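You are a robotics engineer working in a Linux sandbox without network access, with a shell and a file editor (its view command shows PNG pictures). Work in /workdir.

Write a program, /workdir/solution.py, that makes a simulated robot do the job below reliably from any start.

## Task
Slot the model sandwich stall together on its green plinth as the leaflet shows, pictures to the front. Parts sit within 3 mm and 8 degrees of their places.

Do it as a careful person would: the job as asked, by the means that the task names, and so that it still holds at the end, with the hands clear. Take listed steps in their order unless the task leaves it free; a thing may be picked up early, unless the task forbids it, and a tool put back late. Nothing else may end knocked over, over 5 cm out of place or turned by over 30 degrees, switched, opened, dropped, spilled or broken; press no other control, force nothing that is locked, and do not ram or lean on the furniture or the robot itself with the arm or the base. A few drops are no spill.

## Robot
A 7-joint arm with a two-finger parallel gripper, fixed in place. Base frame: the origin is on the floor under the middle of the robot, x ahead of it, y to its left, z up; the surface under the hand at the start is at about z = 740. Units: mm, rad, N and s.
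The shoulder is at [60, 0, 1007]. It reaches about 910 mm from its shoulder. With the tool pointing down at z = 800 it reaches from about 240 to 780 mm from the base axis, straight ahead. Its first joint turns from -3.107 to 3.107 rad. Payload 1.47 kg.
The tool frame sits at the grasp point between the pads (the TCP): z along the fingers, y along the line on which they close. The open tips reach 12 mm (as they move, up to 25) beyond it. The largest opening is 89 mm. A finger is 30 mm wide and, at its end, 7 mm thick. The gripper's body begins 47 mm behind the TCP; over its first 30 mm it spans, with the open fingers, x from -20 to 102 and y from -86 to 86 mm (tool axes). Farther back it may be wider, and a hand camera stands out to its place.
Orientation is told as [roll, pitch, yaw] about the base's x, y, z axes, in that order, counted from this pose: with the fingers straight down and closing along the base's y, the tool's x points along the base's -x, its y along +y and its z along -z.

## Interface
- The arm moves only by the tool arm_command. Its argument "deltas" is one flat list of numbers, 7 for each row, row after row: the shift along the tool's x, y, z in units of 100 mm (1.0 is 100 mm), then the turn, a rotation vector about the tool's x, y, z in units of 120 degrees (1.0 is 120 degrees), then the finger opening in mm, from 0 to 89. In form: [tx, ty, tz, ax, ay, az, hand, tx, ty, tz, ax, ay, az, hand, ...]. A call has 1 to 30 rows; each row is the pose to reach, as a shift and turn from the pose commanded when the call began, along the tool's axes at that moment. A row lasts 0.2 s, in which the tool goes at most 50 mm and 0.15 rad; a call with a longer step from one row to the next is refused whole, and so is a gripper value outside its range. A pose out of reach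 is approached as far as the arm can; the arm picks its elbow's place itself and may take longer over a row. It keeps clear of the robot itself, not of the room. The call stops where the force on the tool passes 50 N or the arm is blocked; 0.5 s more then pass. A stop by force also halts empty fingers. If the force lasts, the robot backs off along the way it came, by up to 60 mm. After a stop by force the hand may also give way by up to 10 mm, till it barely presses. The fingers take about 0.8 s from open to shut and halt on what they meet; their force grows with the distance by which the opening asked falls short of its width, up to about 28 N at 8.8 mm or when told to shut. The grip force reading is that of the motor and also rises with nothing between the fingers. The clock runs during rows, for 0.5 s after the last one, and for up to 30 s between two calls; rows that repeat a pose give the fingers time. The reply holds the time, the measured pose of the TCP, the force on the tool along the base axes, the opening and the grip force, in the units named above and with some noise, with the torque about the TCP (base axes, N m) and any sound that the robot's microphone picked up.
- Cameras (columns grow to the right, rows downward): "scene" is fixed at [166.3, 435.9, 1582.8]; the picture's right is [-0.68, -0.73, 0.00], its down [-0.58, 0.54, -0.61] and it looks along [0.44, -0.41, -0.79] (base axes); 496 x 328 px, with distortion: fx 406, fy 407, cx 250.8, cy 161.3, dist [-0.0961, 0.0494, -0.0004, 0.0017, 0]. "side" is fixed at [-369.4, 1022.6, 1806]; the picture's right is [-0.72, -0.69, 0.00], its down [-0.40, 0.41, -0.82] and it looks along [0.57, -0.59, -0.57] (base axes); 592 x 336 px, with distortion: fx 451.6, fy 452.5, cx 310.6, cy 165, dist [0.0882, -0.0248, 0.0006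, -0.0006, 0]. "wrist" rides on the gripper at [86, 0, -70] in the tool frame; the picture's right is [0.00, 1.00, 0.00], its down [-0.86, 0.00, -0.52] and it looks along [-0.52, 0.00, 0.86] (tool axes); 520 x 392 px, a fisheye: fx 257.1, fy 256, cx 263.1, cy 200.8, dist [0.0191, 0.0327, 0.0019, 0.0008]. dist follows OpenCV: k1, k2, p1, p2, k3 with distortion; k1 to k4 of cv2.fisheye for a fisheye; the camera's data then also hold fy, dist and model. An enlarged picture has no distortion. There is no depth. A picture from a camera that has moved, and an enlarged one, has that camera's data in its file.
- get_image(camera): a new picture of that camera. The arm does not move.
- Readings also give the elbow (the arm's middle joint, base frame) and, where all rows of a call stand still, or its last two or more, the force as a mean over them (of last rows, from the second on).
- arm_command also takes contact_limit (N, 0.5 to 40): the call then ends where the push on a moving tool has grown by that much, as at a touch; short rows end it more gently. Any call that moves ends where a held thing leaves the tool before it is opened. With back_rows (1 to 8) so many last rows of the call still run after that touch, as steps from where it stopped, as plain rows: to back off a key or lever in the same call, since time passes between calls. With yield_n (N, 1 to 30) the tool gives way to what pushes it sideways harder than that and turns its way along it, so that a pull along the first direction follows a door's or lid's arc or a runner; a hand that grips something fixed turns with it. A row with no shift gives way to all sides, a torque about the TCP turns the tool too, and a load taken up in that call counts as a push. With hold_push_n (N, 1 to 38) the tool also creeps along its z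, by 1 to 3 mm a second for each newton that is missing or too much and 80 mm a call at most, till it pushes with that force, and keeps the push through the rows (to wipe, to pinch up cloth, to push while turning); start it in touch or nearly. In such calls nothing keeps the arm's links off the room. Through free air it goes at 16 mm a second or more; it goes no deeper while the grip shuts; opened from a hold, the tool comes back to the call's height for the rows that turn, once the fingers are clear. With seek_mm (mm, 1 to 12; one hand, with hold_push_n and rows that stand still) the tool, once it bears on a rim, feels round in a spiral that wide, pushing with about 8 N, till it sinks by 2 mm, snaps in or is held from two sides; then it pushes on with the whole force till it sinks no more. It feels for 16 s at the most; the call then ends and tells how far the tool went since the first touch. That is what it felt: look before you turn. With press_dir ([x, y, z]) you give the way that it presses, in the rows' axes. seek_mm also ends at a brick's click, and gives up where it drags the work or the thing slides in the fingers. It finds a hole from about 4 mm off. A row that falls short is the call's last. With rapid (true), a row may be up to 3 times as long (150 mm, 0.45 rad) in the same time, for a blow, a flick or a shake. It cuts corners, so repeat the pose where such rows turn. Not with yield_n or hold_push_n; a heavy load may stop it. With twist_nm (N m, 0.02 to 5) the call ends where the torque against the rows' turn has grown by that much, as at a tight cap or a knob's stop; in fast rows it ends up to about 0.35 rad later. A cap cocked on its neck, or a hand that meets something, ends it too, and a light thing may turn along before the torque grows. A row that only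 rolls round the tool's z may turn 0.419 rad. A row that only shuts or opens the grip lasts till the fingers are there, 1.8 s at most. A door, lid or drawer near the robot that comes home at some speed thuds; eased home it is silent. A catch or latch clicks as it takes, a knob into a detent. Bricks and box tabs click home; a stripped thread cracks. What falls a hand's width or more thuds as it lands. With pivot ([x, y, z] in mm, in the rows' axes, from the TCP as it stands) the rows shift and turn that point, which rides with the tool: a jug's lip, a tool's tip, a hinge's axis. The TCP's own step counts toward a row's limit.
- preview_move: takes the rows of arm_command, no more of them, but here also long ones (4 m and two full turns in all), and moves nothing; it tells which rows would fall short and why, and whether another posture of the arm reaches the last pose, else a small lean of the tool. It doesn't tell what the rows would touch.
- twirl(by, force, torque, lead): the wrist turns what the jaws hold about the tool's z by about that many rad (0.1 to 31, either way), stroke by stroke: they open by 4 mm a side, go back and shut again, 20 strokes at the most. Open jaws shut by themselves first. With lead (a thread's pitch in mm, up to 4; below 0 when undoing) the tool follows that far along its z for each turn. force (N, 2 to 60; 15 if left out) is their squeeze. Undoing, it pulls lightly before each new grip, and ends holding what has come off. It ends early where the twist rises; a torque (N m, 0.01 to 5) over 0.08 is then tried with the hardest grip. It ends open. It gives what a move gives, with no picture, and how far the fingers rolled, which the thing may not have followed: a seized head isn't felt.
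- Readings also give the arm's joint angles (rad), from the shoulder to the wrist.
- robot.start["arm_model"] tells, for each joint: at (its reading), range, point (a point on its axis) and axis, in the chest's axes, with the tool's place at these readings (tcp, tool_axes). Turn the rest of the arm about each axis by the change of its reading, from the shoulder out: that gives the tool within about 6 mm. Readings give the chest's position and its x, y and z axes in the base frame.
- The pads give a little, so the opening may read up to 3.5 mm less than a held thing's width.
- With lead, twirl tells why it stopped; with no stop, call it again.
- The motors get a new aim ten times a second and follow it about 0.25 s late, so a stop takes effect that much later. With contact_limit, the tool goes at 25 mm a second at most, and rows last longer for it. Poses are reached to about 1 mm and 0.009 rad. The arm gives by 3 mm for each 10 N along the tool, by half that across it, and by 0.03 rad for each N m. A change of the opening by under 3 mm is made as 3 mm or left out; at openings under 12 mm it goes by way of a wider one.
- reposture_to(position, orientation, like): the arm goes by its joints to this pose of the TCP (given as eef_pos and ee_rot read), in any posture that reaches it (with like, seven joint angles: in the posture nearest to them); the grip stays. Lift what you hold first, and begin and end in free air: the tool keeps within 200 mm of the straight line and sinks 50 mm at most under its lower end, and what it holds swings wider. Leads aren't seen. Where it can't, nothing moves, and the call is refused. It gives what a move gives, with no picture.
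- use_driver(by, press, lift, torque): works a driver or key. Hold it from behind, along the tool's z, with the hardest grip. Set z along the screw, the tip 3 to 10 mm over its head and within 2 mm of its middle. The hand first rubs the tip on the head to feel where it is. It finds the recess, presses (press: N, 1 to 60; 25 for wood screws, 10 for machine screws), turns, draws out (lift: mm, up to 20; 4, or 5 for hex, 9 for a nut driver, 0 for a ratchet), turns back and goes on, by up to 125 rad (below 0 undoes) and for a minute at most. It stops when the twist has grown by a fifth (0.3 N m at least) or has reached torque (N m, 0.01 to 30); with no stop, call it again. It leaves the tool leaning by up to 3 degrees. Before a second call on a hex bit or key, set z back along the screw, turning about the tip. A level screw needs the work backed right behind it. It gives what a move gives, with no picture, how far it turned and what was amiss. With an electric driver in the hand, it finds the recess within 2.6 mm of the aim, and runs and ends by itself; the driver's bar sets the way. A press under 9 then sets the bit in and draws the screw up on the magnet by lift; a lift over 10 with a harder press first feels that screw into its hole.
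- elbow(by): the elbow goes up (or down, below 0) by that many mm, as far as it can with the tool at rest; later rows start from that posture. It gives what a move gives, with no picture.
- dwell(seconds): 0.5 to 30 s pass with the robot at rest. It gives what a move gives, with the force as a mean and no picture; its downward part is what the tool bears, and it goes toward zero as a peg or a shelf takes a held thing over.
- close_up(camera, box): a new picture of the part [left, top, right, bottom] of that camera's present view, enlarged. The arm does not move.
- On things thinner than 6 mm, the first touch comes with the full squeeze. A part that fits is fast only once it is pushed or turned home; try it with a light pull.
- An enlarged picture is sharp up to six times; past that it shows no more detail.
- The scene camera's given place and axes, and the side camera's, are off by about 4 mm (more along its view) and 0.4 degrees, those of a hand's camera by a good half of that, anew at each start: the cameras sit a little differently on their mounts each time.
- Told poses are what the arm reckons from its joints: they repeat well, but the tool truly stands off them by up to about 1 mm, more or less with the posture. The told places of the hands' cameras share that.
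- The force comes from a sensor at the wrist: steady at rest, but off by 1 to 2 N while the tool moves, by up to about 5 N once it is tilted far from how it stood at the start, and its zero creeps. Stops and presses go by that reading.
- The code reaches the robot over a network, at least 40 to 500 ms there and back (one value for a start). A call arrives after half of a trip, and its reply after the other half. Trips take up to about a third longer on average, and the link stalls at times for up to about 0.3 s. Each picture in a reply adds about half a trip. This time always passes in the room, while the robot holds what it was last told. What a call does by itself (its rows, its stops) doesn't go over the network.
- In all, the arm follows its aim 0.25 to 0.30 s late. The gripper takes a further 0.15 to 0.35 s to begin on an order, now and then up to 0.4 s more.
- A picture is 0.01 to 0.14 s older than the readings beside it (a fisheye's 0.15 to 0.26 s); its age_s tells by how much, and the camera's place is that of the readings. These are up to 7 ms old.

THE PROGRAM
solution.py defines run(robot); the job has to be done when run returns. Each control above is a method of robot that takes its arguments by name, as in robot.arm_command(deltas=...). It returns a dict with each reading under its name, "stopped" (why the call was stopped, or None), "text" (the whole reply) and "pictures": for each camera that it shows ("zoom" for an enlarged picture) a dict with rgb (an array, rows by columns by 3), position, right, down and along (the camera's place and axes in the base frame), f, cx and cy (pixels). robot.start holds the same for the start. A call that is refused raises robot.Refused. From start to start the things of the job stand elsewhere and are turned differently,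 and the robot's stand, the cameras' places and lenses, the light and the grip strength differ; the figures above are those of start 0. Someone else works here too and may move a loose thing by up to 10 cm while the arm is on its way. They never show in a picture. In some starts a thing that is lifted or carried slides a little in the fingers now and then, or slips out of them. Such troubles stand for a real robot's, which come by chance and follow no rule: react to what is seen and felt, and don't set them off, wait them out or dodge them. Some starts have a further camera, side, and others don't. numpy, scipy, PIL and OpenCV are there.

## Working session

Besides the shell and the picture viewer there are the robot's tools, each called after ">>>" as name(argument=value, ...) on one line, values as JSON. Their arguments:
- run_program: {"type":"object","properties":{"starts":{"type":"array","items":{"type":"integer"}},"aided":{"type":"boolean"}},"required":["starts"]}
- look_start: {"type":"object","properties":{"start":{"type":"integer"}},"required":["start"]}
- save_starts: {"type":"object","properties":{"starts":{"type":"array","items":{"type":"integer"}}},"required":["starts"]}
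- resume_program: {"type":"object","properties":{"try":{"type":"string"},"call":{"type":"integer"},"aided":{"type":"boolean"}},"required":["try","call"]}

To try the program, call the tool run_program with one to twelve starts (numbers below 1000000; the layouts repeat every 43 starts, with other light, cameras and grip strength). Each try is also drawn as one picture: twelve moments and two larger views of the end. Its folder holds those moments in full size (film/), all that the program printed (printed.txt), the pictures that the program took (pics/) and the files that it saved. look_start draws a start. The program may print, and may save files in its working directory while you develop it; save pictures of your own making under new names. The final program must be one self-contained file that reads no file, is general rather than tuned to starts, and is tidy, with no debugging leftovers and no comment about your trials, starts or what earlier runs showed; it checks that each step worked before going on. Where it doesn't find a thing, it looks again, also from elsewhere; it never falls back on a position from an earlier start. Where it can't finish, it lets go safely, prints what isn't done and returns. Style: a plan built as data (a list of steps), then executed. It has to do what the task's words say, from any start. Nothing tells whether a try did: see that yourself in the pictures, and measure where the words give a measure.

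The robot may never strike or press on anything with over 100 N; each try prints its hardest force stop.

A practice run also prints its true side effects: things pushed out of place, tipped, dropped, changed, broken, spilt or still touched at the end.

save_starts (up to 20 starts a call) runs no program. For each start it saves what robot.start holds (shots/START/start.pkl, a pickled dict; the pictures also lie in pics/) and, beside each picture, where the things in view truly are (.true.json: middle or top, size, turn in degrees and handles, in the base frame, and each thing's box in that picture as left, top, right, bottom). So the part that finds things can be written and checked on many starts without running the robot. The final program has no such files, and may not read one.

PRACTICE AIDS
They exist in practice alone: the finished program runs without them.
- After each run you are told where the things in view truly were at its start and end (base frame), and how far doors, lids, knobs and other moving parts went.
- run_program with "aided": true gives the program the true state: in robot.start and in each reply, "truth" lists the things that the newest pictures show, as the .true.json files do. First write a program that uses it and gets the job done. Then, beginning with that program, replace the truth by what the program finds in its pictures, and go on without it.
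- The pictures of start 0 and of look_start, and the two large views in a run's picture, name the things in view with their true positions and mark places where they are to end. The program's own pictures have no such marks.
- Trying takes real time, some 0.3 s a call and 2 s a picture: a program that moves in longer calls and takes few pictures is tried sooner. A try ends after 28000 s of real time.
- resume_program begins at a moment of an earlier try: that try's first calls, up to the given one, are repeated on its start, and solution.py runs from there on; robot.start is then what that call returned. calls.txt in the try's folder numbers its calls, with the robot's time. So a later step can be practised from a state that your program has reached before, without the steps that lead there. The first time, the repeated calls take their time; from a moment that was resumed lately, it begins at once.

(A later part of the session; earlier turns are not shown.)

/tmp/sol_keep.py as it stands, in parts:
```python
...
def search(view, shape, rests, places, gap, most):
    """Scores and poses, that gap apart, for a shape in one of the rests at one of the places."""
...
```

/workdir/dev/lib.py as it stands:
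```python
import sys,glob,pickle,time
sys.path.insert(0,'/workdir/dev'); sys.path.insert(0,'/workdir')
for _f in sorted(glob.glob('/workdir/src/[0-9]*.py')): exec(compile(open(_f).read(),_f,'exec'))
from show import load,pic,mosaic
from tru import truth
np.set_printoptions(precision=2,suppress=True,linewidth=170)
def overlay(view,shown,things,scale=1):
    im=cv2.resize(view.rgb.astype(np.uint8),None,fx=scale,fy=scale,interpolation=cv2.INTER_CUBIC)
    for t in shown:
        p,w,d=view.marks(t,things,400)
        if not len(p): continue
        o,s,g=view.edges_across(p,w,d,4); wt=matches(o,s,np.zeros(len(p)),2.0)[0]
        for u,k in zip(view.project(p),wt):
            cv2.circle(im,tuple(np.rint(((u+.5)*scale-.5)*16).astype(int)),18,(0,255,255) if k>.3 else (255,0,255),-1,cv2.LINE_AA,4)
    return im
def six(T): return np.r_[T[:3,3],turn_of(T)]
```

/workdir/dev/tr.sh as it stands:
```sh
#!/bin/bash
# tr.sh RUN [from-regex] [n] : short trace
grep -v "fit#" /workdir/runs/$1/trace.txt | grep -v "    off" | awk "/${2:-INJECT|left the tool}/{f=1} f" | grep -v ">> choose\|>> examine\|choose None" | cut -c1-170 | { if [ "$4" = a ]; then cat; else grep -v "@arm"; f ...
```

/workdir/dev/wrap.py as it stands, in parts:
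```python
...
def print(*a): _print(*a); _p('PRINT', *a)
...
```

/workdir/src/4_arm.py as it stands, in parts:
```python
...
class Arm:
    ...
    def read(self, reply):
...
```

```bash
cd /workdir && for s in 30 ; do echo "=== $s"; dev/tr.sh 033_start$s "INJECT" 400 | grep -v "snap\|>> sight\|>> check\|PATTERN\|>> recover\|<< examine" | cut -c1-170 | awk '/TRUTH/{if(t++>0)next} !/TRUTH/{t=0} 1' | head -50; done; for s in 3 ; do echo "=== $s"; dev/tr.sh 033_start$s "INJECT" 400 | grep -v "snap\|>> sight\|>> check\|PATTERN\|>> recover\|<< examine" | cut -c1-170 | awk '/TRUTH/{if(t++>0)next} !/TRUTH/{t=0} 1' | head -40; done
```

```text
=== 30
[72 199] INJECT DROP back wall [637.72 204.48 859.98]
[73 200] PRINT Trouble: the arm stopped on its way (dropped for practice).
[75 204] >> find back wall
[84 230] << find (array([670.57, 251.23, 770.46]), 72, [(array([ 241., -132.]), 37)]) cpu 22.5
[84 230] << choose (array([-44.74,  26.27,  37.  ,  25.15, 113.44, 113.44]), 74) cpu 0.4
[84 230] >> pick back wall
[91 253] >> put_down back wall
[94 262]    TRUTH back wall* true[409. 315. 753.] y-90.0 t90 err[ 2.3  0.8 -0.2]; roof true[741. 217. 776.] y-92.0 t16 err[-10.7  -0.1  -1.8]
[96 265]    let go: off [ 0.37  1.93  0.    0.15 -0.67  1.01]
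[98 269] >> find back wall
[101 276]    TRUTH roof true[741. 217. 776.] y-92.0 t16 err[-10.7  -0.1  -1.8]
[104 281] << find (array([410.47, 315.3 , 741.42]), 90, [(array([ 241., -132.]), 37), (array([230., 350.]), 110), (array([240., 510.]), 30)]) cpu 4.3
[104 281] << choose (array([ -42.99,   26.58,   37.  ,   41.77, -100.84, -100.84]), 74) cpu 0.2
[104 281] >> pick back wall
[106 290]    TRUTH roof true[741. 217. 776.] y-92.0 t16 err[-10.7  -0.1  -1.8]
[158 368]    let go: off [-1.83 -0.59  0.93  0.13  0.19 -0.25]
[160 373] >> find back wall
[163 384]    TRUTH roof true[741. 217. 776.] y-92.0 t16 err[-10.   -0.1  -1.5]
[163 384] << find (array([735.93, 363.54, 797.56]), 77, [(array([ 241., -132.]), 37), (array([230., 350.]), 110), (array([240., 510.]), 30)]) cpu 3.6
[163 384] << choose (array([ -40.46,    0.  ,    3.56,   -0.  , -105.  ,   -0.  ]), 3) cpu 3.2
[163 384] >> pick back wall
[165 400]    TRUTH roof true[741. 217. 776.] y-92.0 t16 err[-10.   -0.1  -1.5]
[191 437]    let go: off [-1.18  0.31  0.22  0.14 -0.16 -0.1 ]
[193 441] >> find back wall
[195 444]    TRUTH roof true[741. 217. 776.] y-92.0 t16 err[-11.2  -0.4  -1.6]
[195 444] << find (array([736.1 , 363.41, 797.87]), 77, [(array([ 241., -132.]), 37), (array([230., 350.]), 110), (array([240., 510.]), 30)]) cpu 3.2
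[195 444] << choose (array([ -53.42,    0.  ,   27.6 ,   -0.  , -105.  ,   -0.  ]), 3) cpu 2.6
[195 444] >> pick back wall
[197 458]    TRUTH roof true[741. 217. 776.] y-92.0 t16 err[-11.2  -0.4  -1.6]
[225 497]    let go: off [-1.75 -0.41  0.03 -0.16  0.01  0.06]
[227 502] >> find back wall
[229 504]    TRUTH roof true[741. 217. 776.] y-92.0 t16 err[-11.1  -0.1  -1.5]
[229 504] << find (array([735.89, 362.06, 797.74]), 77, [(array([ 241., -132.]), 37), (array([230., 350.]), 110), (array([240., 510.]), 30)]) cpu 3.8
[229 504] << choose (array([ -53.42,    0.  ,   27.6 ,   -0.  , -105.  ,   -0.  ]), 3) cpu 2.9
[229 504] >> pick back wall
[231 520]    TRUTH roof true[741. 217. 776.] y-92.0 t16 err[-11.1  -0.1  -1.5]
[235 528] >> put_down back wall
[238 537]    TRUTH back wall* true[410. 365. 784.] y180.0 t90 err[ 0.7 -0.2 -0.1]; roof true[741. 217. 776.] y-92.0 t16 err[-11.1  -0.1  -1.5]
[240 541]    let go: off [ 0.17  0.13  0.    0.28 -0.26  0.05]
[242 545] >> find back wall
[245 553]    TRUTH roof true[741. 217. 776.] y-92.0 t16 err[-11.1  -0.1  -1.5]
[248 557] << find (array([419.57, 363.34, 741.18]), 90, [(array([ 241., -132.]), 37), (array([230., 350.]), 110), (array([235., 281.]), 39), (array([235., 373.]), 33), (a
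[248 557] << choose (array([-44.74,  26.27,  37.  ,  25.15, 113.44, 113.44]), 74) cpu 0.2
[248 557] >> pick back wall
[251 570]    TRUTH roof true[741. 217. 776.] y-92.0 t16 err[-11.1  -0.1  -1.5]
[256 581] >> put_down back wall
[259 588]    TRUTH back wall* true[410. 366. 753.] y120.0 t90 err[ 1.7 -1.   0.1]; roof true[741. 217. 776.] y-92.0 t16 err[-11.1  -0.1  -1.5]
[261 592]    let go: off [ 0.04 -0.14  0.   -0.2  -0.08 -0.22]
[263 596] >> find back wall
[265 598]    TRUTH roof true[741. 217. 776.] y-92.0 t16 err[-11.1  -0.1  -1.5]
=== 3
[42 98] INJECT DROP back wall [635.67 204.78 828.73]
[43 100] PRINT Trouble: the arm stopped on its way (dropped for practice).
[45 104] >> find back wall
[54 127] << find (array([589.83, 200.11, 773.53]), 90, []) cpu 18.6
[54 127] << choose (array([ -42.99,   26.58,   37.  ,   41.77, -100.84, -100.84]), 74) cpu 0.3
[54 127] >> pick back wall
[65 163]    TRUTH back wall* true[726. 364. 824.] y87.0 t78 err[-0.   0.4 -0.5]
[73 173]    let go: off [-1.14 -0.02  0.23  0.37 -0.04 -0.25]
[75 178] >> find back wall
[78 189] << find (array([733.83, 363.53, 797.27]), 77, []) cpu 2.8
[78 189] << choose (array([ -53.42,    0.  ,   27.6 ,   -0.  , -105.  ,   -0.  ]), 3) cpu 2.5
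[78 189] >> pick back wall
[86 211]    TRUTH back wall* true[727. 365. 825.] y89.0 t78 err[-0.8 -0.5 -0.8]
[91 219]    let go: off [-1.97 -0.78 -0.18 -0.08 -0.08  0.32]
[93 224] >> find back wall
[95 226] << find (array([733.92, 363.41, 797.31]), 76, []) cpu 3.1
[95 226] << choose (array([ -53.42,    0.  ,   27.6 ,   -0.  , -105.  ,   -0.  ]), 3) cpu 2.9
[95 226] >> pick back wall
[103 250]    TRUTH back wall* true[726. 365. 825.] y89.0 t78 err[-0.3 -0.2 -0.4]
[184 345] PRINT Trouble: the back wall does not go in.
[186 348] >> put_down back wall
[189 357]    TRUTH back wall* true[411. 366. 785.] y-178.0 t91 err[-1.8 -1.3 -1.3]
[191 360]    let go: off [-1.09  0.48  0.01  0.36  1.52  0.16]
[193 364] >> find back wall
[199 377] << find (array([421.63, 362.57, 741.14]), 90, [(array([232., 280.]), 37), (array([234., 375.]), 33), (array([234., 505.]), 65)]) cpu 5.0
[199 377] << choose (array([-40.28,  26.78,  37.  , -86.39, -29.75,  29.75]), 74) cpu 0.3
[199 377] >> pick back wall
[210 405]    TRUTH back wall* true[726. 365. 824.] y88.0 t78 err[-0.5  0.  -0. ]
[215 413]    let go: off [-2.05 -0.73  0.31  0.    0.19 -0.31]
[217 418] >> find back wall
[219 424] << find (array([733.67, 363.77, 796.89]), 76, [(array([232., 280.]), 37), (array([234., 375.]), 33), (array([234., 505.]), 65)]) cpu 3.7
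[219 424] << choose (array([ -53.42,    0.  ,   27.6 ,   -0.  , -105.  ,   -0.  ]), 3) cpu 2.8
[219 424] >> pick back wall
[227 453]    TRUTH back wall* true[726. 366. 824.] y89.0 t78 err[-0.2 -0.4  0. ]
[267 500]    let go: off [-4.02  1.25  1.41 -0.01 -0.15  0.05]
[269 504] >> find back wall
[271 507] << find (array([734.22, 364.73, 798.  ]), 76, [(array([232., 280.]), 37), (array([234., 375.]), 33), (array([234., 505.]), 65)]) cpu 3.2
[271 507] << choose (array([ -53.42,    0.  ,   27.6 ,   -0.  , -105.  ,   -0.  ]), 3) cpu 3.0
[271 507] >> pick back wall
[279 535]    TRUTH back wall* true[726. 367. 824.] y89.0 t77 err[-0.1 -1.4 -0.4]
```

```bash
cd /workdir && cat > dev/slips.py <<'EOF'
import glob,re,sys
for f in sorted(glob.glob('/workdir/runs/*/trace.txt')):
    L=open(f).read().split('\n'); pick=None; picks=0; out=[]
    for i,l in enumerate(L):
        m=re.match(r'\[(\d+) (\d+)\] (.*)',l)
        if not m: continue
        n,t,r=int(m[1]),int(m[2]),m[3]
        if r.startswith('>> pick'): pick=r[8:]; picks+=1; t0=None; ph='pick'
        if r.startswith('>> sight'): ph='sight'
        if pick and t0 is None and 'cont=12' in r: t0=t; ph='carry'
        if 'PRINT' in r and ('left the tool' in r or 'slipped' in r):
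            prev=[x for x in L[:i] if '@arm' in x][-1]; pos=re.search(r'\] @arm (\d+).*?(\[[^\]]*\])',prev)
            land=next((re.search(r'array\((\[.*?\])\), (\d+)',x) for x in L[i:] if '<< find' in x),None)
            out.append(f"   {pick} pick#{picks} t={t} +{t-t0 if t0 else None}s {ph} row {re.findall(r'row (\d+)',r)} of {pos[1]} at {pos[2]} -> {land and land.groups()}")
    if out: print(f.split('/')[-2],'picks',picks); print('\n'.join(out))
EOF
python3 dev/slips.py; ls runs | tr '\n' ' '
```

```text
018_start8 picks 5
   table pick#1 t=133 +Nones pick row ['26'] of 28 at [378.7 -66.9 811.8] -> ('[387.36, 130.66, 751.29]', '77')
   parasol pick#3 t=260 +Nones pick row ['8'] of 30 at [ 447.7 -273.7  811.9] -> ('[ 520.53, -234.28,  770.11]', '144')
019_start11 picks 1
   back wall pick#1 t=67 +Nones pick row ['7'] of 20 at [733.6 126.5 896. ] -> ('[759.08, 189.67, 757.25]', '90')
019_start24 picks 11
   table pick#10 t=520 +Nones pick row ['16'] of 28 at [389.4 -48.1 813.2] -> ('[ 418.91, -109.59,  752.54]', '76')
022_start2 picks 8
   back wall pick#5 t=289 +0s carry row [] of 8 at [363.8 255.5 787.8] -> ('[358.01, 211.7 , 741.58]', '89')
   back wall pick#8 t=406 +3s carry row ['6'] of 19 at [385.8 205.6 884.6] -> None
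025_start10 picks 14
   back wall pick#4 t=233 +Nones pick row ['18'] of 18 at [384.6 163.8 853.2] -> ('[404.6 , 108.48, 742.26]', '90')
   back wall pick#8 t=408 +Nones pick row ['4'] of 13 at [384.7  66.2 851.5] -> ('[406.19,  11.41, 742.15]', '90')
025_start16 picks 21
   back wall pick#15 t=952 +Nones pick row ['9'] of 30 at [339.3 200.5 855.1] -> ('[386.36, 167.91, 740.89]', '90')
029_start11 picks 9
   left wall pick#2 t=97 +3s carry row ['8'] of 30 at [649.4 223.9 918.7] -> ('[673.87, 323.07, 749.66]', '101')
   left wall pick#3 t=171 +3s carry row ['13'] of 19 at [450.  263.  850.6] -> ('[503.15, 273.25, 751.68]', '90')
029_start13 picks 6
   roof pick#6 t=262 +4s carry row ['10'] of 16 at [580.3 165.9 915.4] -> ('[635.87, 169.67, 772.36]', '179')
029_start14 picks 14
   dark tree pick#8 t=308 +2s carry row ['10'] of 13 at [579.9  42.3 859.2] -> ('[595.07,  20.1 , 772.9 ]', '90')
029_start8 picks 16
   dotted panel pick#4 t=250 +5s carry row ['9'] of 30 at [592.4  -0.3 930.4] -> ('[600.12, -85.5 , 769.68]', '0')
033_start2 picks 26
   right wall pick#11 t=840 +7s carry row ['28'] of 28 at [378.2 -96.  790.4] -> ('[360.6 , -79.81, 741.04]', '90')
   right wall pick#13 t=951 +5s carry row ['16'] of 30 at [682.7 267.2 834.3] -> ('[694.85, 250.54, 777.06]', '90')
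   dotted panel pick#15 t=1055 +0s carry row [] of 8 at [ 600.2 -136.1  828.5] -> ('[ 599.53, -135.67,  769.96]', '0')
002_start1 005_start2 006_start2 007_start2 008_start2 009_start26 009_start8 010_start2 011_start2 012_start2 013_start2 014_start24 014_start26 014_start30 014_start8 015_start10 015_start11 015_start13 015_start14 015_start16 015_start21 015_start29 015_start4 016_start21 016_start26 016_start8 017_start8 018_start8 019_start11 019_start14 019_start21 019_start24 019_start26 019_start7 020_start2 020_start4 021_start2 021_start4 022_start2 022_start4 023_start2 023_start4 024_start10 024_start2 024_start23 024_start32 024_start4 024_start40 024_start41 024_start53 025_start10 025_start16 025_start2 025_start4 026_start16 027_start10 027_start16 027_start2 028_start10 028_start16 028_start4 029_start11 029_start13 029_start14 029_start24 029_start29 029_start3 029_start7 029_start8 030_start2 031_start14 032_start14 033_start10 033_start16 033_start2 033_start21 033_start23 033_start26 033_start3 033_start30 033_start32 033_start4 033_start40 033_start41 
```

```bash
cd /workdir && cat dev/rs.py dev/rv.py; for s in 40 41 4; do echo "=== $s"; dev/tr.sh 033_start$s "INJECT" 400 | grep -v "snap\|>> sight\|>> check\|PATTERN\|>> recover\|@elb\|>> find" | cut -c1-130 | awk '/TRUTH/{if(t++>0)next} !/TRUTH/{t=0} 1' | tail -22; done
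```

```text
# restore a snapshot:  job = restore(RUN, n)
from rv import *
def restore(run, k, L=None):
    L = L or getlog(run); s = L['snaps'][k]
    class R: start = L['start']
    job = Job(R); arm = job.arm; T = job.things | {'hand': job.hand}
    for n, (loc, par) in s['things'].items(): T[n].local = None if loc is False else loc; T[n].parent = T.get(par)
    job.lost = {T[n] for n in s['lost']}; job.held = T.get(s['held']); job.grip = s['grip'] and Grip(**s['grip'])
    job.haunts = {T[n]: h for n, h in s['haunts'].items()}; job.clutter = [Thing('clutter', Shape(c), np.eye(4)) for c in s['clutter']]
    arm.hand.local = s['hand']; arm.joints = s['joints']; arm.gap = s['gap']; arm.opening = s['opening']; job.wrist.local = s['wrist']; arm.hand.shape = hand_shape(round(arm.gap))
    return job
# python3 dev/rv.py RUN cols size fit#...   overlays of logged fits
from lib import *
import os
def getlog(run):
    d=[x for x in sorted(glob.glob('/workdir/runs/*')) if os.path.basename(x).startswith(run)][0]; return pickle.load(open(d+'/log.pkl','rb'))
def rebuild(L,k,when='post',vi=-1):
    f=L['fits'][k]; v=L['views'][f['views'][vi]]; P=f[when][vi]
    hand=Thing('hand',hand_shape(round(v['gap']*2)/2),v['hand']); cam=Thing(v['camera'],None,P[v['camera']])
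    T={n:Thing(n,SHAPES[n],p.copy()) for n,p in P.items() if n in SHAPES}; T['hand']=hand
    return View(v['lens'],cam,hand),T,f
if __name__=='__main__':
    L=getlog(sys.argv[1]); ims=[]
    for a in sys.argv[4:]:
        if a[0]=='v': ims.append((a,np.ascontiguousarray(L['views'][int(a[1:])]['lens']['rgb'][::-1,::-1] if L['views'][int(a[1:])]['camera']=='wrist' else L['views'][int(a[1:])]['lens']['rgb']))); continue
        k,_,vi=a.lstrip('p').partition('.'); v,T,f=rebuild(L,int(k),'pre' if a[0]=='p' else 'post',int(vi or -1))
        im=overlay(v,[T[n] for n in f['shown']],list(T.values()))
        ims.append((f"{a} {f['shown'][0]} {f['q']:.2f}",np.ascontiguousarray(im[::-1,::-1] if v.camera.name=='wrist' else im)))
    mosaic(ims,int(sys.argv[2]),int(sys.argv[3]))
=== 40
  File "solution.py", line 1359, in examine
    look_from(*[(-90, 90), (180, 135, -135)][:1 if self.board.local is None else 2])
    ~~~~~~~~~^^^^^^^^^^^^^^^^^^^^^^^^^^^^^^^^^^^^^^^^^^^^^^^^^^^^^^^^^^^^^^^^^^^^^^^
  File "solution.py", line 1351, in look_from
    if self.go_and_see(point, 170 + 0.8 * reach, yaws, 12):
       ~~~~~~~~~~~~~~~^^^^^^^^^^^^^^^^^^^^^^^^^^^^^^^^^^^^
  File "solution.py", line 1193, in go_and_see
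    room = self.room()
  File "solution.py", line 1156, in room
    return Room([self.arm.base, *standing, *self.clutter * clutter])
  File "solution.py", line 975, in __init__
    self.obstacles = [(thing.shape, thing.pose) for thing in things]
                                    ^^^^^^^^^^
  File "solution.py", line 287, in pose
    return self.pose_given({})
           ~~~~~~~~~~~~~~~^^^^
  File "solution.py", line 283, in pose_given
    return self.local if self.parent is None else self.parent.pose_given(known) @ self.local
                                                  ~~~~~~~~~~~~~~~~~~~~~~~~~~~~~~^~~~~~~~~~~~
ValueError: matmul: Input operand 0 does not have enough dimensions (has 0, gufunc core with signature (n?,k),(k,m?)->(n?,m?) requ

[413 995] PRINT calls 413 time 994.6 pics 102 cpu 205
=== 41
[301 1017] << examine (array([ 608.  , -352.  ,  741.35]), False) cpu 12.5
[303 1031]    TRUTH left wall true[780. -42. 756.] y-82.0 t109 err[-158.7  293.4   51.1]
[309 1053] << examine (array([624.  , 258.  , 773.33]), False) cpu 11.3
[312 1066]    TRUTH left wall true[780. -42. 756.] y-82.0 t109 err[-158.7  293.4   51.1]
[316 1080] << examine (array([644.  , 142.  , 773.33]), False) cpu 12.2
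[319 1094]    TRUTH left wall true[780. -42. 756.] y-82.0 t109 err[-158.7  293.4   51.1]
[323 1106] << examine (array([648.  , 234.  , 773.33]), False) cpu 12.1
[326 1122]    TRUTH left wall true[780. -42. 756.] y-82.0 t109 err[-158.7  293.4   51.1]
[333 1150] << examine (array([ 606.  , -324.  ,  741.35]), False) cpu 13.1
[337 1175]    TRUTH left wall true[780. -42. 756.] y-82.0 t109 err[-158.7  293.4   51.1]
[341 1186] << examine (array([ 614.  , -356.  ,  741.35]), False) cpu 12.7
[343 1197]    TRUTH left wall true[780. -42. 756.] y-82.0 t109 err[-158.7  293.4   51.1]
[347 1208] << examine (array([ 218.  , -284.  ,  741.35]), False) cpu 10.9
[349 1221]    TRUTH left wall true[780. -42. 756.] y-82.0 t109 err[-158.7  293.4   51.1]
[356 1245] << examine (array([218.  , 170.  , 741.35]), False) cpu 9.8
[358 1253]    TRUTH left wall true[780. -42. 756.] y-82.0 t109 err[-158.7  293.4   51.1]
[362 1266] << examine (array([218.  , 142.  , 741.35]), False) cpu 10.2
[364 1275]    TRUTH left wall true[780. -42. 756.] y-82.0 t109 err[-158.7  293.4   51.1]
[368 1287] << examine (array([130.  , 274.  , 741.35]), False) cpu 10.8
[368 1287] PRINT Trouble: the right wall was not found.
[374 1308] PRINT Not fitted: right wall, dotted panel, counter, roof, sign, dark tree, pale tree, table, parasol, chalkboard.
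[374 1308] PRINT calls 374 time 1307.9 pics 140 cpu 508
=== 4
[162 391] << choose (array([-0.,  0., 49.,  0., -0.,  0.]), 3) cpu 0.7
[162 391] >> pick dotted panel
[170 418]    TRUTH dotted panel* true[539.  55. 811.] y-90.0 t0 err[-0.6 -0.3 -1.1]
[173 424]    let go: off [-0.06  0.29  0.62  0.26 -0.08 -0.12]
[177 429] << choose (array([-0.,  0., 22.,  0., -0.,  0.]), 24) cpu 0.4
[177 429] >> pick counter
[185 450] INJECT DROP counter [522.93  53.76 858.63]
[186 453] PRINT Trouble: the arm stopped on its way (dropped for practice).
[196 489] << examine (array([554.83, 121.66, 767.32]), False) cpu 12.1
[203 518] << examine (array([586.83,  53.66, 774.27]), False) cpu 13.0
[210 549] << examine (array([626.83, -30.34, 767.32]), False) cpu 15.4
[218 596] << examine (array([598.83,  25.66, 783.27]), False) cpu 15.1
[225 626] << examine (array([554.83,  49.66, 783.27]), False) cpu 12.7
[232 657] << examine (array([ 594.83, -178.34,  767.32]), False) cpu 13.8
[241 700] << examine (array([604.  ,  36.  , 783.27]), False) cpu 14.7
[248 731] << examine (array([600.  , -36.  , 783.27]), False) cpu 13.8
[255 760] << examine (array([580.  ,  60.  , 783.27]), False) cpu 12.6
[263 801] << examine (array([562.  ,  60.  , 774.27]), True) cpu 11.2
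[263 801] << find (array([592.75,  28.23, 787.09]), 82, []) cpu 183.4
[263 801] PRINT Trouble: there is no way to hold the counter.
[268 822] PRINT Not fitted: counter, roof, sign, dark tree, pale tree, table, parasol, chalkboard.
[268 822] PRINT calls 268 time 822.5 pics 86 cpu 258
```

```bash
cd /workdir && grep -n "PRINT\|pick\|let go" runs/033_start2/trace.txt | tail -32 | cut -c1-120; awk '/^\[41[4-9] /{f=1} f' runs/033_start2/trace.txt | grep "choose (\|TRUTH sign\|off!\|PRINT\|<< find" | cut -c1-140 | head -70
```

```text
995:[334 976] >> pick right wall
1020:[347 1031]    let go: off [ 0.54  0.05 -0.41  0.05  0.07  0.04]
1031:[351 1036] >> pick dotted panel
1038:[357 1055] PRINT Trouble: the dotted panel has slipped out.
1072:[365 1069] >> pick dotted panel
1102:[380 1111]    let go: off [ 0.36  0.44 -0.03 -0.32  0.   -0.29]
1113:[384 1116] >> pick counter
1139:[395 1147]    let go: off [-0.45  0.94  0.11  0.68  0.23 -0.2 ]
1148:[399 1152] >> pick roof
1177:[410 1182]    let go: off [-0.42 -0.01  0.32  0.31 -0.03  0.06]
1186:[414 1188] >> pick sign
1198:[423 1211] PRINT Trouble: the arm stopped on its way (dropped for practice).
1254:[434 1242] >> pick sign
1287:[450 1300]    let go: off [-0.33 -0.2   3.04 -0.04  0.27  0.15]
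1319:[457 1312] >> pick sign
1520:[546 1458] PRINT Trouble: the sign does not go in.
1730:[637 1595] PRINT Trouble: the sign does not go in.
1944:[730 1736] PRINT Trouble: the sign does not go in.
2156:[822 1875] PRINT Trouble: the sign does not go in.
2383:[918 2021]    let go: off [ 2.32 -0.86  1.53  0.2  -0.   -0.02]
2396:[922 2026] >> pick dark tree
2421:[934 2060]    let go: off [ 0.05  0.08  0.33  0.16  0.15 -0.29]
2434:[938 2065] >> pick pale tree
2463:[951 2111]    let go: off [-1.04 -0.04  1.33  0.1  -0.08  0.12]
2476:[955 2116] >> pick table
2505:[970 2162]    let go: off [ 0.57  0.1   0.5   0.16 -0.16  0.12]
2516:[974 2168] >> pick parasol
2543:[987 2210]    let go: off [ 0.15  0.43  0.91 -0.08 -0.15 -0.21]
2554:[991 2215] >> pick chalkboard
2578:[1002 2244]    let go: off [-0.24  0.63  1.37 -0.04 -0.39  0.09]
2590:[1007 2254] PRINT The stall is complete.
2591:[1007 2254] PRINT calls 1007 time 2254.1 pics 196 cpu 316
[414 1188] << choose (array([-0.,  0., 37.,  0., -0.,  0.]), 3) cpu 0.2
[423 1211] PRINT Trouble: the arm stopped on its way (dropped for practice).
[434 1242] << find (array([541.61, 190.6 , 779.57]), 12, [(array([179., 320.]), 92), (array([184., 465.]), 34)]) cpu 18.4
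[434 1242] << choose (array([ 1.48,  0.  , 36.94,  0.  ,  5.  ,  0.  ]), 3) cpu 0.7
[443 1287]    TRUTH sign* true[506. 265. 791.] y-90.0 t1 err[ 0.2 -0.1  0.8]
[444 1287]    TRUTH sign* true[506. 265. 791.] y-90.0 t1 err[-0.2 -0.1  0.5]
[450 1300]     off! [-0.38 -0.21  3.04 -0.04  0.27  0.15]
[457 1312] << find (array([514.65, 264.64, 767.09]), 0, [(array([179., 320.]), 92), (array([184., 465.]), 34)]) cpu 4.7
[457 1312] << choose (array([-0.,  0., 37.,  0., -0.,  0.]), 3) cpu 0.2
[465 1337]    TRUTH sign* true[559. 104. 891.] y-90.0 t0 err[-0.5 -0.2  3.4]
[472 1349]     off! [ 0.48 -0.14 11.69  0.11 -0.28 -0.02]
[477 1356]     off! [-0.6  -0.08 11.4  -0.04  0.19 -0.07]
[480 1360]     off! [ 0.4   0.22 11.3  -0.15  0.07 -0.07]
[483 1364]     off! [-0.6   0.07 11.2  -0.1   0.19 -0.07]
[486 1369]     off! [ 0.1  -0.08 11.4  -0.04  0.07 -0.07]
[489 1373]     off! [-0.1   0.02 11.2  -0.04  0.07 -0.07]
[495 1382]     off! [-0.2   0.12 11.1  -0.04  0.19 -0.07]
[501 1390]     off! [ 0.17  1.17 11.44 -0.18  0.33 -0.16]
[504 1395]     off! [-0.82  1.06 11.34 -0.18  0.33 -0.16]
[509 1403]     off! [ 0.18  0.82 11.55 -0.24  0.33 -0.16]
[512 1407]     off! [-0.61 -0.24 11.44  0.05  0.33 -0.04]
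[519 1418]     off! [-0.31 -0.94 11.34  0.05  0.22 -0.04]
[524 1426]     off! [ 1.09 -0.73 11.44  0.05  0.22 -0.04]
[532 1437]     off! [-0.56  1.16 11.29 -0.   -0.13  0.02]
[535 1441]     off! [-1.06  1.05 11.09 -0.   -0.13  0.02]
[538 1446]     off! [-1.46  0.95 11.39 -0.12 -0.13  0.01]
[542 1452]     off! [-1.51  0.75 11.19 -0.   -0.18  0.02]
[545 1456]     off! [-0.3  -1.04 11.39 -0.   -0.18  0.02]
[546 1458] PRINT Trouble: the sign does not go in.
[557 1477]     off! [-0.01  0.1  10.9   0.23  0.25  0.12]
[563 1485]     off! [ 0.45 -0.17 11.42 -0.1  -0.35  0.11]
[566 1490]     off! [-0.12  0.98 11.41  0.3  -0.06  0.12]
[573 1501]     off! [-0.31  0.78 11.41  0.3  -0.06  0.12]
[576 1505]     off! [-0.51  0.57 11.31  0.3  -0.06  0.12]
[583 1516]     off! [-0.61  0.67 11.41  0.3  -0.06  0.12]
[590 1527]     off! [ 0.29  0.48 11.41  0.3  -0.06  0.12]
[595 1533]     off! [-0.74 -0.64 11.49 -0.34  0.35 -0.47]
[602 1544]     off! [-0.33  0.01 11.59 -0.05 -0.22  0.23]
[605 1548]     off! [ 0.28 -0.78 11.79 -0.05 -0.22  0.23]
[608 1553]     off! [-0.42 -0.79 11.79  0.07 -0.22  0.23]
[612 1559]     off! [ 0.08 -0.98 11.69  0.07 -0.22  0.23]
[615 1564]     off! [-0.35  2.22 11.69  0.07 -0.22  0.23]
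[620 1570]     off! [-0.71 -1.17 10.92 -0.17  0.19 -0.1 ]
[627 1581]     off! [-2.02  0.12 10.92 -0.17  0.19 -0.1 ]
[630 1585]     off! [ 0.57  1.65 10.92 -0.17  0.19 -0.1 ]
[633 1590]     off! [ 1.38  0.45 10.92 -0.06  0.19 -0.1 ]
[636 1594]     off! [ 0.1  -1.36 11.02 -0.06  0.19 -0.1 ]
[637 1595] PRINT Trouble: the sign does not go in.
[646 1612]     off! [-0.22  0.29 11.33 -0.07  0.03  0.14]
[655 1625]     off! [-0.58  0.83 11.15  0.11  0.27 -0.06]
[658 1629]     off! [-0.48  0.84 11.05  0.11  0.27 -0.06]
[661 1634]     off! [ 0.02  1.04 11.25  0.11  0.27 -0.06]
[668 1644]     off! [-0.27 -0.26 11.35  0.11  0.27 -0.06]
[675 1655]     off! [ 0.02  1.64 11.25  0.11  0.27 -0.06]
[678 1660]     off! [-0.77  0.63 11.06 -0.01  0.27 -0.07]
[685 1669]     off! [-0.45  0.33 11.44  0.39  0.01 -0.21]
[688 1674]     off! [ 0.01 -0.52 11.54 -0.01 -0.17  0.41]
[692 1680]     off! [ 0.7   0.34 11.34  0.39  0.06 -0.21]
[696 1686]     off! [-0.7  -0.43 11.24 -0.01 -0.17 -0.1 ]
[699 1690]     off! [-0.69 -1.13 11.44 -0.01 -0.17 -0.22]
[702 1695]     off! [ 0.7   0.18 11.44 -0.01 -0.17 -0.1 ]
[710 1706]     off! [ 1.07 -0.58 11.13  0.01  0.21 -0.28]
[717 1717]     off! [ 0.38 -1.38 11.13  0.01  0.21 -0.28]
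[721 1723]     off! [-2.04  0.9  11.13  0.01  0.21 -0.28]
[726 1731]     off! [ 1.48 -0.27 11.23  0.01  0.1   0.23]
[729 1735]     off! [ 0.48 -0.98 11.13  0.01  0.21  0.23]
[730 1736] PRINT Trouble: the sign does not go in.
[738 1751]     off! [ 0.23  0.77 11.74 -0.2   0.05 -0.18]
[746 1762]     off! [-0.53 -0.23 11.48  0.1   0.05  0.27]
[749 1767]     off! [ 0.67 -0.62 11.28  0.1   0.05 -0.19]
```

```bash
cd /workdir && awk '/INJECT DROP counter/{f=1} f' runs/033_start40/trace.txt | grep "choose (\|TRUTH\|off!\|PRINT\|<< find\|let go\|put_down" | cut -c1-200 | head -60
```

```text
(no output)
```

```bash
cd /workdir && sed -n 1319,1360p runs/033_start2/trace.txt | cut -c1-210; grep "INJECT" runs/033_start40/trace.txt;  awk '/INJECT DROP/{f++} f>=3' runs/033_start40/trace.txt | grep "choose (\|TRUTH\|off!\|PRINT\|<< find\|let go\|put_down" | cut -c1-200 | head -50
```

```text
[457 1312] >> pick sign
[458 1322] @arm 17 [515.4 264.4 833.2] [ -0.1  -0.3 -90.3] F [0.1 0.2 0.5] g 12.8 0.0 j3 0.511  
[459 1322]   fit#367 v[126] q=0.87 sign:[-0.22 -0.22  0.    0.27 -0.    0.07]
[460 1326] @arm 5 cont=5 [514.4 265.5 797.8] [  0.5  -0.5 -89.9] F [-0.1  0.4  0.3] g 12.8 0.0 j3 0.476  
[461 1327] @arm 3 cont=5 [514.9 264.4 793.6] [  0.4  -0.5 -90.4] F [-0.2  0.1  0. ] g 12.8 0.0 j3 0.469  
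[462 1330] @arm 4 [515.  264.3 793.7] [  0.4  -0.5 -90.4] F [-0.2  0.2  0.2] g 2.9 21.1 j3 0.469  
[463 1332] @arm 8 cont=12 [515.1 265.2 817.9] [  0.5  -0.5 -90.4] F [0.1 0.1 0.2] g 2.9 21.0 j3 0.492  
[463 1332] snap#40 deliver
[464 1337] @arm 16 [559.2 103.1 921. ] [  0.   -0.1 -90.3] F [0.2 0.3 0.2] g 2.9 20.7 j3 0.428  
[464 1337] >> sight sign
[465 1337]    TRUTH sign* true[559. 104. 891.] y-90.0 t0 err[-0.5 -0.2  3.4]
[465 1337]   fit#368 v[127] q=0.99 plinth:[-0.76  0.17  0.    0.    0.   -0.03]
[466 1337]    TRUTH roof true[567. 101. 848.] y-90.0 t0 err[-0.   4.2  0.2]; sign* true[559. 104. 891.] y-90.0 t0 err[-0.5 -0.3  3.9]
[466 1337]   fit#369 v[128] q=0.96 scene:[-0.62  0.3  -0.2   0.    0.   -0.  ]
[466 1337]   fit#370 v[127] q=0.89 roof:[ 0.08 -0.25  0.05  0.07 -0.01  0.14]
[466 1337]   fit#371 v[127, 128] q=0.76 sign:[-0.51 -0.18 -2.9   0.16 -0.31 -0.04]
[466 1337]   fit#372 v[127, 128] q=0.75 sign:[-0.35 -0.14  0.7   0.19 -0.05  0.04]
[466 1337]   fit#373 v[127, 128] q=0.74 sign:[-0.21 -0.12  4.16  0.19  0.68  0.08]
[466 1337]   fit#374 v[127, 128] q=0.46 sign:[-0.43 -0.17 -2.16 -0.32  0.53 -0.01]
[466 1337]   fit#375 v[127] q=0.69 sign:[-0.04 -0.02  0.01  0.04  0.   -0.08]
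[467 1341] @arm 5 cont=4 [567.6 104.4 919.9] [  0.   -0.1 -90.3] F [ 0.  -0.1  0.2] g 2.9 21.0 j3 0.426  
[467 1341]     off [-0.32 -0.64 20.59  0.11 -0.28 -0.02]
[468 1342] @arm 3 cont=4 [568.  103.6 921. ] [  0.   -0.1 -90.3] F [0.  0.2 0.3] g 2.9 21.6 j3 0.424  
[468 1342]     off [ 0.48 -0.24 21.69  0.11 -0.28 -0.02]
[469 1344] @arm 3 cont=4 [569.1 104.1 919.9] [  0.   -0.1 -90.3] F [ 0.1 -0.1  0.4] g 2.9 21.3 j3 0.424  
[469 1344]     off [-0.03  0.86 20.59  0.11 -0.28 -0.02]
[470 1346] @arm 3 cont=4 [567.5 104.4 920.9] [  0.   -0.1 -90.3] F [0.2 0.2 0.3] g 2.9 20.6 j3 0.426  
[470 1346]     off [-0.32 -0.74 21.59  0.11 -0.28 -0.02]
[471 1347] @arm 3 cont=4 [568.  103.8 919.9] [  0.   -0.1 -90.3] F [-0.1  0.   0.6] g 2.9 21.2 j3 0.424  
[471 1347]     off [ 0.28 -0.24 20.59  0.11 -0.28 -0.02]
[472 1349] @arm 9 cont=4 [568.1 103.6 911. ] [  0.   -0.1 -90.3] F [0.  0.1 0.9] g 2.9 21.1 j3 0.422 stopped in row 5: the force on the tool changed by as much a 
[472 1349]     off! [ 0.48 -0.14 11.69  0.11 -0.28 -0.02]
[472 1349] >> sight sign
[473 1349]    TRUTH roof true[567. 101. 848.] y-90.0 t0 err[-0.3  4.1  0.3]; sign* true[568. 105. 880.] y-90.0 t0 err[-0.8 -0.3  2. ]
[473 1349]   fit#376 v[129] q=1.00 plinth:[-0.28  0.31  0.    0.    0.    0.02]
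[474 1349]    TRUTH roof true[567. 101. 848.] y-90.0 t0 err[0.  4.4 0.3]; sign* true[568. 105. 880.] y-90.0 t0 err[-0.2 -0.4  1.6]
[474 1349]   fit#377 v[130] q=0.96 scene:[-0.44  0.11 -0.18  0.   -0.   -0.  ]
[474 1349]   fit#378 v[129] q=0.88 roof:[-0.08 -0.09  0.    0.01 -0.01 -0.  ]
[474 1349]   fit#379 v[129, 130] q=0.82 sign:[-0.14 -0.01  0.13 -0.03  0.5  -0.01]
[474 1349]   fit#380 v[129, 130] q=0.84 sign:[-0.03 -0.01  3.71 -0.03  1.04 -0.01]
[474 1349]   fit#381 v[129, 130] q=0.66 sign:[ 0.3   0.01  3.17 -0.04  0.85  0.  ]
[474 1349]   fit#382 v[129, 130] q=0.53 sign:[-0.3   0.03  2.33 -0.04  1.26  0.02]
[33 73] INJECT DROP back wall [585.75 154.81 829.21]
[131 346] INJECT DROP right wall [661.95 -40.51 896.67]
[221 591] INJECT DROP dotted panel [562.55 103.3  893.56]
[222 592] PRINT Trouble: the arm stopped on its way (dropped for practice).
[239 651] << find (array([576.8 ,  59.4 , 797.84]), 5, []) cpu 34.6
[239 651] << choose (array([-1.48,  0.  , 48.94,  0.  , -5.  ,  0.  ]), 3) cpu 1.1
[248 686]    TRUTH dotted panel* true[591. -84. 795.] y-90.0 t0 err[ 0.1 -0.4 -0.1]
[249 686]    TRUTH dotted panel* true[591. -84. 795.] y-90.0 t0 err[-0.3  0.2  0. ]
[255 696]     off! [-0.24  0.28 10.16 -0.13  0.06 -0.12]
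[256 696]    TRUTH dotted panel* true[600. -85. 778.] y-90.0 t1 err[-0.1  0.5  0.1]
[257 696]    TRUTH dotted panel* true[600. -85. 778.] y-90.0 t1 err[0.2 0.2 0. ]
[264 707]     off! [ 0.37  0.29  2.09 -0.   -0.16 -0.04]
[264 707]    let go: off [ 0.35  0.29  2.09 -0.   -0.16 -0.04]
[271 719] << find (array([599.73, -85.03, 770.54]), 0, []) cpu 6.0
[271 719] << choose (array([-0.,  0., 49.,  0., -0.,  0.]), 3) cpu 0.8
[279 748]    TRUTH dotted panel* true[538. 155. 810.] y-90.0 t0 err[-0.4  0.5  1.1]
[280 748]    TRUTH dotted panel* true[538. 155. 811.] y-90.0 t0 err[0.1 0.3 0.4]
[286 759]     off! [-0.36 -0.09 -0.09 -0.11  0.28  0.02]
[286 759]    let go: off [-0.31 -0.07 -0.09 -0.11  0.28  0.02]
[290 763] << choose (array([-0.,  0., 22.,  0., -0.,  0.]), 24) cpu 0.5
[298 784]    TRUTH counter* true[524. 156. 828.] y-90.0 t1 err[ 0.3 -0.4 -0.4]
[299 784]    TRUTH counter* true[524. 156. 828.] y-90.0 t1 err[-0.  -0.3 -0.4]
[300 788]     off! [ 0.21 -2.09 17.75 -0.02 -0.09 -0.29]
[303 792]     off! [0.14 1.27 6.35 0.38 0.08 0.11]
[304 792]    TRUTH back wall true[601. 155. 804.] y-89.0 t0 err[-6.8 -0.5  0.1]; left wall true[577. 201. 807.] y-179.0 t0 err[-6.2  0.5  0.2]; right wall true[578. 108. 807.] y-179.0 t0 err[-7.3 -0.1
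[305 792]    TRUTH back wall true[601. 155. 804.] y-89.0 t0 err[-6.8 -0.5  0.1]; left wall true[577. 201. 807.] y-179.0 t0 err[-6.2  0.5  0.2]; right wall true[578. 109. 807.] y-179.0 t0 err[-7.3 -1.1
[309 799]     off! [ 0.02 -0.13  6.34  0.2  -0.18  0.13]
[312 802]     off! [-0.09  1.1   6.24  0.26 -0.18  0.13]
[315 806]     off! [ 0.16  0.82  6.43  0.09  0.22 -0.38]
[319 812]     off! [ 0.41  1.4   6.24  0.26 -0.18  0.13]
[322 815]     off! [-0.34  1.03  6.33  0.08  0.22  0.13]
[325 819]     off! [-0.14  0.93  6.23  0.08  0.22  0.13]
[326 819]    TRUTH back wall true[601. 155. 804.] y-89.0 t0 err[-6.8 -0.5  0.1]; left wall true[577. 201. 807.] y-179.0 t0 err[-6.2  0.5  0.2]; right wall true[578. 109. 807.] y-179.0 t0 err[-7.3 -1.1
[327 819]    TRUTH back wall true[601. 155. 804.] y-89.0 t0 err[-6.8 -0.5  0.1]; left wall true[577. 201. 807.] y-179.0 t0 err[-6.2  0.5  0.2]; right wall true[578. 109. 807.] y-179.0 t0 err[-7.3 -1.1
[330 824]     off! [-0.22  1.04  5.8   0.14 -0.12 -0.13]
[335 831]     off! [ 0.09  0.55  5.6   0.14 -0.12 -0.13]
[338 834]     off! [ 0.09  0.15  5.7   0.14 -0.12 -0.13]
[342 840]     off! [-0.39  0.01  5.6   0.31 -0.18 -0.13]
[345 844]     off! [-0.46 -0.56  5.69  0.14  0.28 -0.13]
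[348 848]     off! [ 0.46 -0.06  5.61 -0.15 -0.3  -0.13]
[349 848]    TRUTH back wall true[601. 155. 804.] y-89.0 t0 err[-6.8 -0.5  0.1]; left wall true[577. 201. 807.] y-179.0 t0 err[-6.2  0.5  0.2]; right wall true[578. 109. 807.] y-179.0 t0 err[-7.3 -1.1
[350 848]    TRUTH back wall true[601. 155. 804.] y-89.0 t0 err[-6.8 -0.5  0.1]; left wall true[577. 201. 807.] y-179.0 t0 err[-6.2  0.5  0.2]; right wall true[578. 109. 807.] y-179.0 t0 err[-7.3 -1.1
[356 857]     off! [0.83 0.24 5.82 0.07 0.39 0.34]
[360 862]     off! [ 0.33 -0.57  5.82  0.07  0.38 -0.17]
[363 866]     off! [-0.21 -0.71  5.72  0.47 -0.01  0.34]
[368 873]     off! [ 0.58 -1.07  5.63  0.07 -0.25 -0.17]
[371 876]     off! [-0.42 -1.18  5.83  0.07 -0.25 -0.17]
[372 878] PRINT Trouble: the counter does not go in.
[376 886]    TRUTH back wall true[601. 155. 804.] y-89.0 t0 err[-6.8 -0.5  0.1]; left wall true[577. 201. 807.] y-179.0 t0 err[-6.2  0.5  0.2]; right wall true[578. 109. 807.] y-179.0 t0 err[-7.3 -1.1
[377 886]    TRUTH back wall true[601. 155. 804.] y-89.0 t0 err[-6.8 -0.5  0.1]; left wall true[577. 201. 807.] y-179.0 t0 err[-6.2  0.5  0.2]; right wall true[578. 109. 807.] y-179.0 t0 err[-7.3 -1.1
[377 886] >> put_down counter
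[380 894]    TRUTH back wall true[601. 155. 804.] y-89.0 t0 err[-6.8 -0.5  0.1]; left wall true[577. 201. 807.] y-179.0 t0 err[-6.2  0.5  0.2]; right wall true[578. 109. 807.] y-179.0 t0 err[-7.3 -1.1
[381 894]    TRUTH back wall true[601. 155. 804.] y-89.0 t0 err[-6.8 -0.5  0.1]; left wall true[577. 201. 807.] y-179.0 t0 err[-6.2  0.5  0.2]; right wall true[578. 109. 807.] y-179.0 t0 err[-7.3 -1.1
```

```bash
cd /workdir && awk '/^\[28[6-9] |^\[29[0-9] |^\[30[0-5] /' runs/033_start40/trace.txt | cut -c1-330
```

```text
[286 759] @arm 10 cont=4 [547.6 155.9 821.6] [  0.3   0.3 -90. ] F [0.7 0.8 0.4] g 2.9 25.1 j3 0.349 stopped in row 10: the force on the tool changed by as much  
[286 759]     off! [-0.36 -0.09 -0.09 -0.11  0.28  0.02]
[286 759]    let go: off [-0.31 -0.07 -0.09 -0.11  0.28  0.02]
[287 760] @arm 4 [547.5 155.1 821.3] [  0.3   0.3 -90. ] F [-0.1  0.4  0.1] g 12.7 0.2 j3 0.349  
[288 763] @arm 8 cont=6 [547.4 155.3 861.9] [  0.3   0.3 -90. ] F [-0.2  0.3  0.1] g 12.7 0.1 j3 0.368  
[288 763] >> check dotted panel
[290 763]   fit#233 v[79] q=1.00 scene:[ 0.13  0.07  0.02 -0.    0.    0.01]
[290 763]   fit#234 v[78, 79] q=0.81 dotted panel:[-0.42 -0.19 -0.37 -0.16 -0.24  0.03]
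[290 763]   fit#235 v[78, 79] q=0.81 dotted panel:[-0.41 -1.   -0.42  2.01 -0.23  0.04]
[290 763]   fit#236 v[78, 79] q=0.76 dotted panel:[-0.43  0.89 -0.39 -1.49 -0.23  0.03]
[290 763] snap#24 fetch
[290 763] >> choose 
[290 763] << choose (array([-0.,  0., 22.,  0., -0.,  0.]), 24) cpu 0.5
[290 763] >> pick counter
[291 769] @arm 18 [679.7  40.2 827.6] [  0.    0.  -90.4] F [-0.2  0.5  0. ] g 36.0 0.0 j3 0.255  
[292 769]   fit#237 v[80] q=0.94 counter:[-0.26  1.12  0.13  0.03 -0.01 -0.08]
[293 772] @arm 5 cont=5 [680.5  39.9 792. ] [  0.    0.  -90.4] F [-0.1  0.7  0.1] g 36.0 0.0 j3 0.244  
[294 774] @arm 3 cont=5 [681.8  40.3 788.2] [  0.    0.  -89.9] F [ 0.2  0.3 -0.1] g 36.0 0.0 j3 0.244  
[295 776] @arm 4 [681.2  41.5 788.2] [  0.    0.  -89.9] F [ 0.1  0.6 -0.1] g 24.1 28.6 j3 0.244  
[296 778] @arm 8 cont=12 [681.1  41.1 812. ] [  0.    0.  -89.9] F [-0.1  0.5 -0.2] g 24.1 28.0 j3 0.253  
[296 778] snap#25 deliver
[297 784] @arm 21 [524.2 156.7 846.8] [  0.2   0.2 -90.4] F [ 0.   0.4 -0.1] g 24.1 28.0 j3 0.365  
[297 784] >> sight counter
[298 784]    TRUTH counter* true[524. 156. 828.] y-90.0 t1 err[ 0.3 -0.4 -0.4]
[298 784]   fit#238 v[81] q=0.99 plinth:[0.15 0.02 0.   0.   0.   0.  ]
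[299 784]    TRUTH counter* true[524. 156. 828.] y-90.0 t1 err[-0.  -0.3 -0.4]
[299 784]   fit#239 v[82] q=0.99 scene:[-0.08 -0.24  0.08 -0.    0.    0.01]
[299 784]   fit#240 v[81] q=0.87 dotted panel:[ 0.17  0.15  0.01 -0.06  0.03  0.07]
[299 784]   fit#241 v[81] q=0.85 dotted panel:[ 0.03 -1.17 -0.02  0.6   0.01 -0.02]
[299 784]   fit#242 v[81] q=0.59 dotted panel:[-0.04 -0.9  -0.01  0.19 -0.02  0.56]
[299 784]   fit#243 v[81, 82] q=0.94 counter:[-0.23 -0.08  0.51 -0.07  0.33 -0.2 ]
[299 784]   fit#244 v[81, 82] q=0.93 counter:[-0.18 -0.07  4.42 -0.07  0.28 -0.19]
[299 784]   fit#245 v[81, 82] q=0.94 counter:[-0.12 -0.07  8.33 -0.07  0.21 -0.19]
[299 784]   fit#246 v[81, 82] q=0.29 counter:[ 1.75  0.21  3.42 -0.03  0.23  0.  ]
[299 784]   fit#247 v[81] q=0.94 counter:[-0.01 -0.    0.   -0.05  0.   -0.02]
[300 788] @arm 9 cont=4 [545.8 155.7 843.3] [  0.2  -0.4 -90.3] F [-0.4  0.7 -0.1] g 24.1 27.8 j3 0.349 stopped in row 9: the force on the tool changed by as much a 
[300 788]     off! [ 0.21 -2.09 17.75 -0.02 -0.09 -0.29]
[301 789] @arm 3 cont=4 [547.2 156.3 841.9] [  0.1  -0.4 -90.4] F [-1.5  0.6 -0.3] g 24.1 28.0 j3 0.347  
[301 789]     off [-0.39 -0.75 16.36 -0.19 -0.09 -0.41]
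[302 790] @arm 3 cont=4 [547.8 155.7 843.4] [  0.5  -0.3 -90. ] F [-1.9  0.8  0.1] g 24.1 27.8 j3 0.347  
[302 790]     off [ 0.19  0.03 17.85  0.27 -0.03 -0.  ]
[303 792] @arm 8 cont=4 [549.  155.7 831.9] [  0.6  -0.2 -89.9] F [0.  0.5 0.4] g 24.1 28.1 j3 0.342 stopped in row 6: the force on the tool changed by as much a 
[303 792]     off! [0.14 1.27 6.35 0.38 0.08 0.11]
[303 792] >> sight counter
[304 792]    TRUTH back wall true[601. 155. 804.] y-89.0 t0 err[-6.8 -0.5  0.1]; left wall true[577. 201. 807.] y-179.0 t0 err[-6.2  0.5  0.2]; right wall true[578. 108. 807.] y-179.0 t0 err[-7.3 -0.1 -0.1]; dotted panel true[554. 155. 786.] y-89.0 t1 err[-6.5 -0.1 -0.4]; counter* true[549. 155. 813.] y-90.0 t0 err[-0.2 -0.2  0.
[304 792]   fit#248 v[83] q=0.05 plinth:[0.   0.88 0.   0.   0.   0.17]
[305 792]    TRUTH back wall true[601. 155. 804.] y-89.0 t0 err[-6.8 -0.5  0.1]; left wall true[577. 201. 807.] y-179.0 t0 err[-6.2  0.5  0.2]; right wall true[578. 109. 807.] y-179.0 t0 err[-7.3 -1.1 -0.1]; dotted panel true[554. 155. 786.] y-89.0 t0 err[-6.5 -0.1 -0.4]; counter* true[549. 155. 813.] y-90.0 t0 err[-0.2 -0.4  0.
[305 792]   fit#249 v[84] q=0.66 scene:[ 2.59  1.43 -0.05 -0.   -0.   -0.  ]
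[305 792]   fit#250 v[83] q=0.06 dotted panel:[-0.06  0.   -0.    0.   -0.01 -0.  ]
[305 792]   fit#251 v[83] q=0.00 dotted panel:[-0.  0.  0.  0.  0.  0.]
[305 792]   fit#252 v[83] q=0.05 dotted panel:[-0.14  0.03 -0.   -0.01 -0.02 -0.03]
[305 792]   fit#253 v[83, 84] q=0.80 counter:[ 0.31 -0.04 -0.4  -0.04 -0.27  0.05]
[305 792]   fit#254 v[83, 84] q=0.80 counter:[ 0.53 -0.03  3.31 -0.03 -0.47  0.09]
[305 792]   fit#255 v[83, 84] q=0.78 counter:[ 0.83 -0.02  6.91 -0.04 -0.76  0.14]
[305 792]   fit#256 v[83, 84] q=0.56 counter:[ 2.71 -0.99  3.92  0.01 -2.9   0.39]
[305 792]   fit#257 v[83] q=0.91 counter:[ 0.01  0.01 -0.   -0.02  0.    0.02]
```

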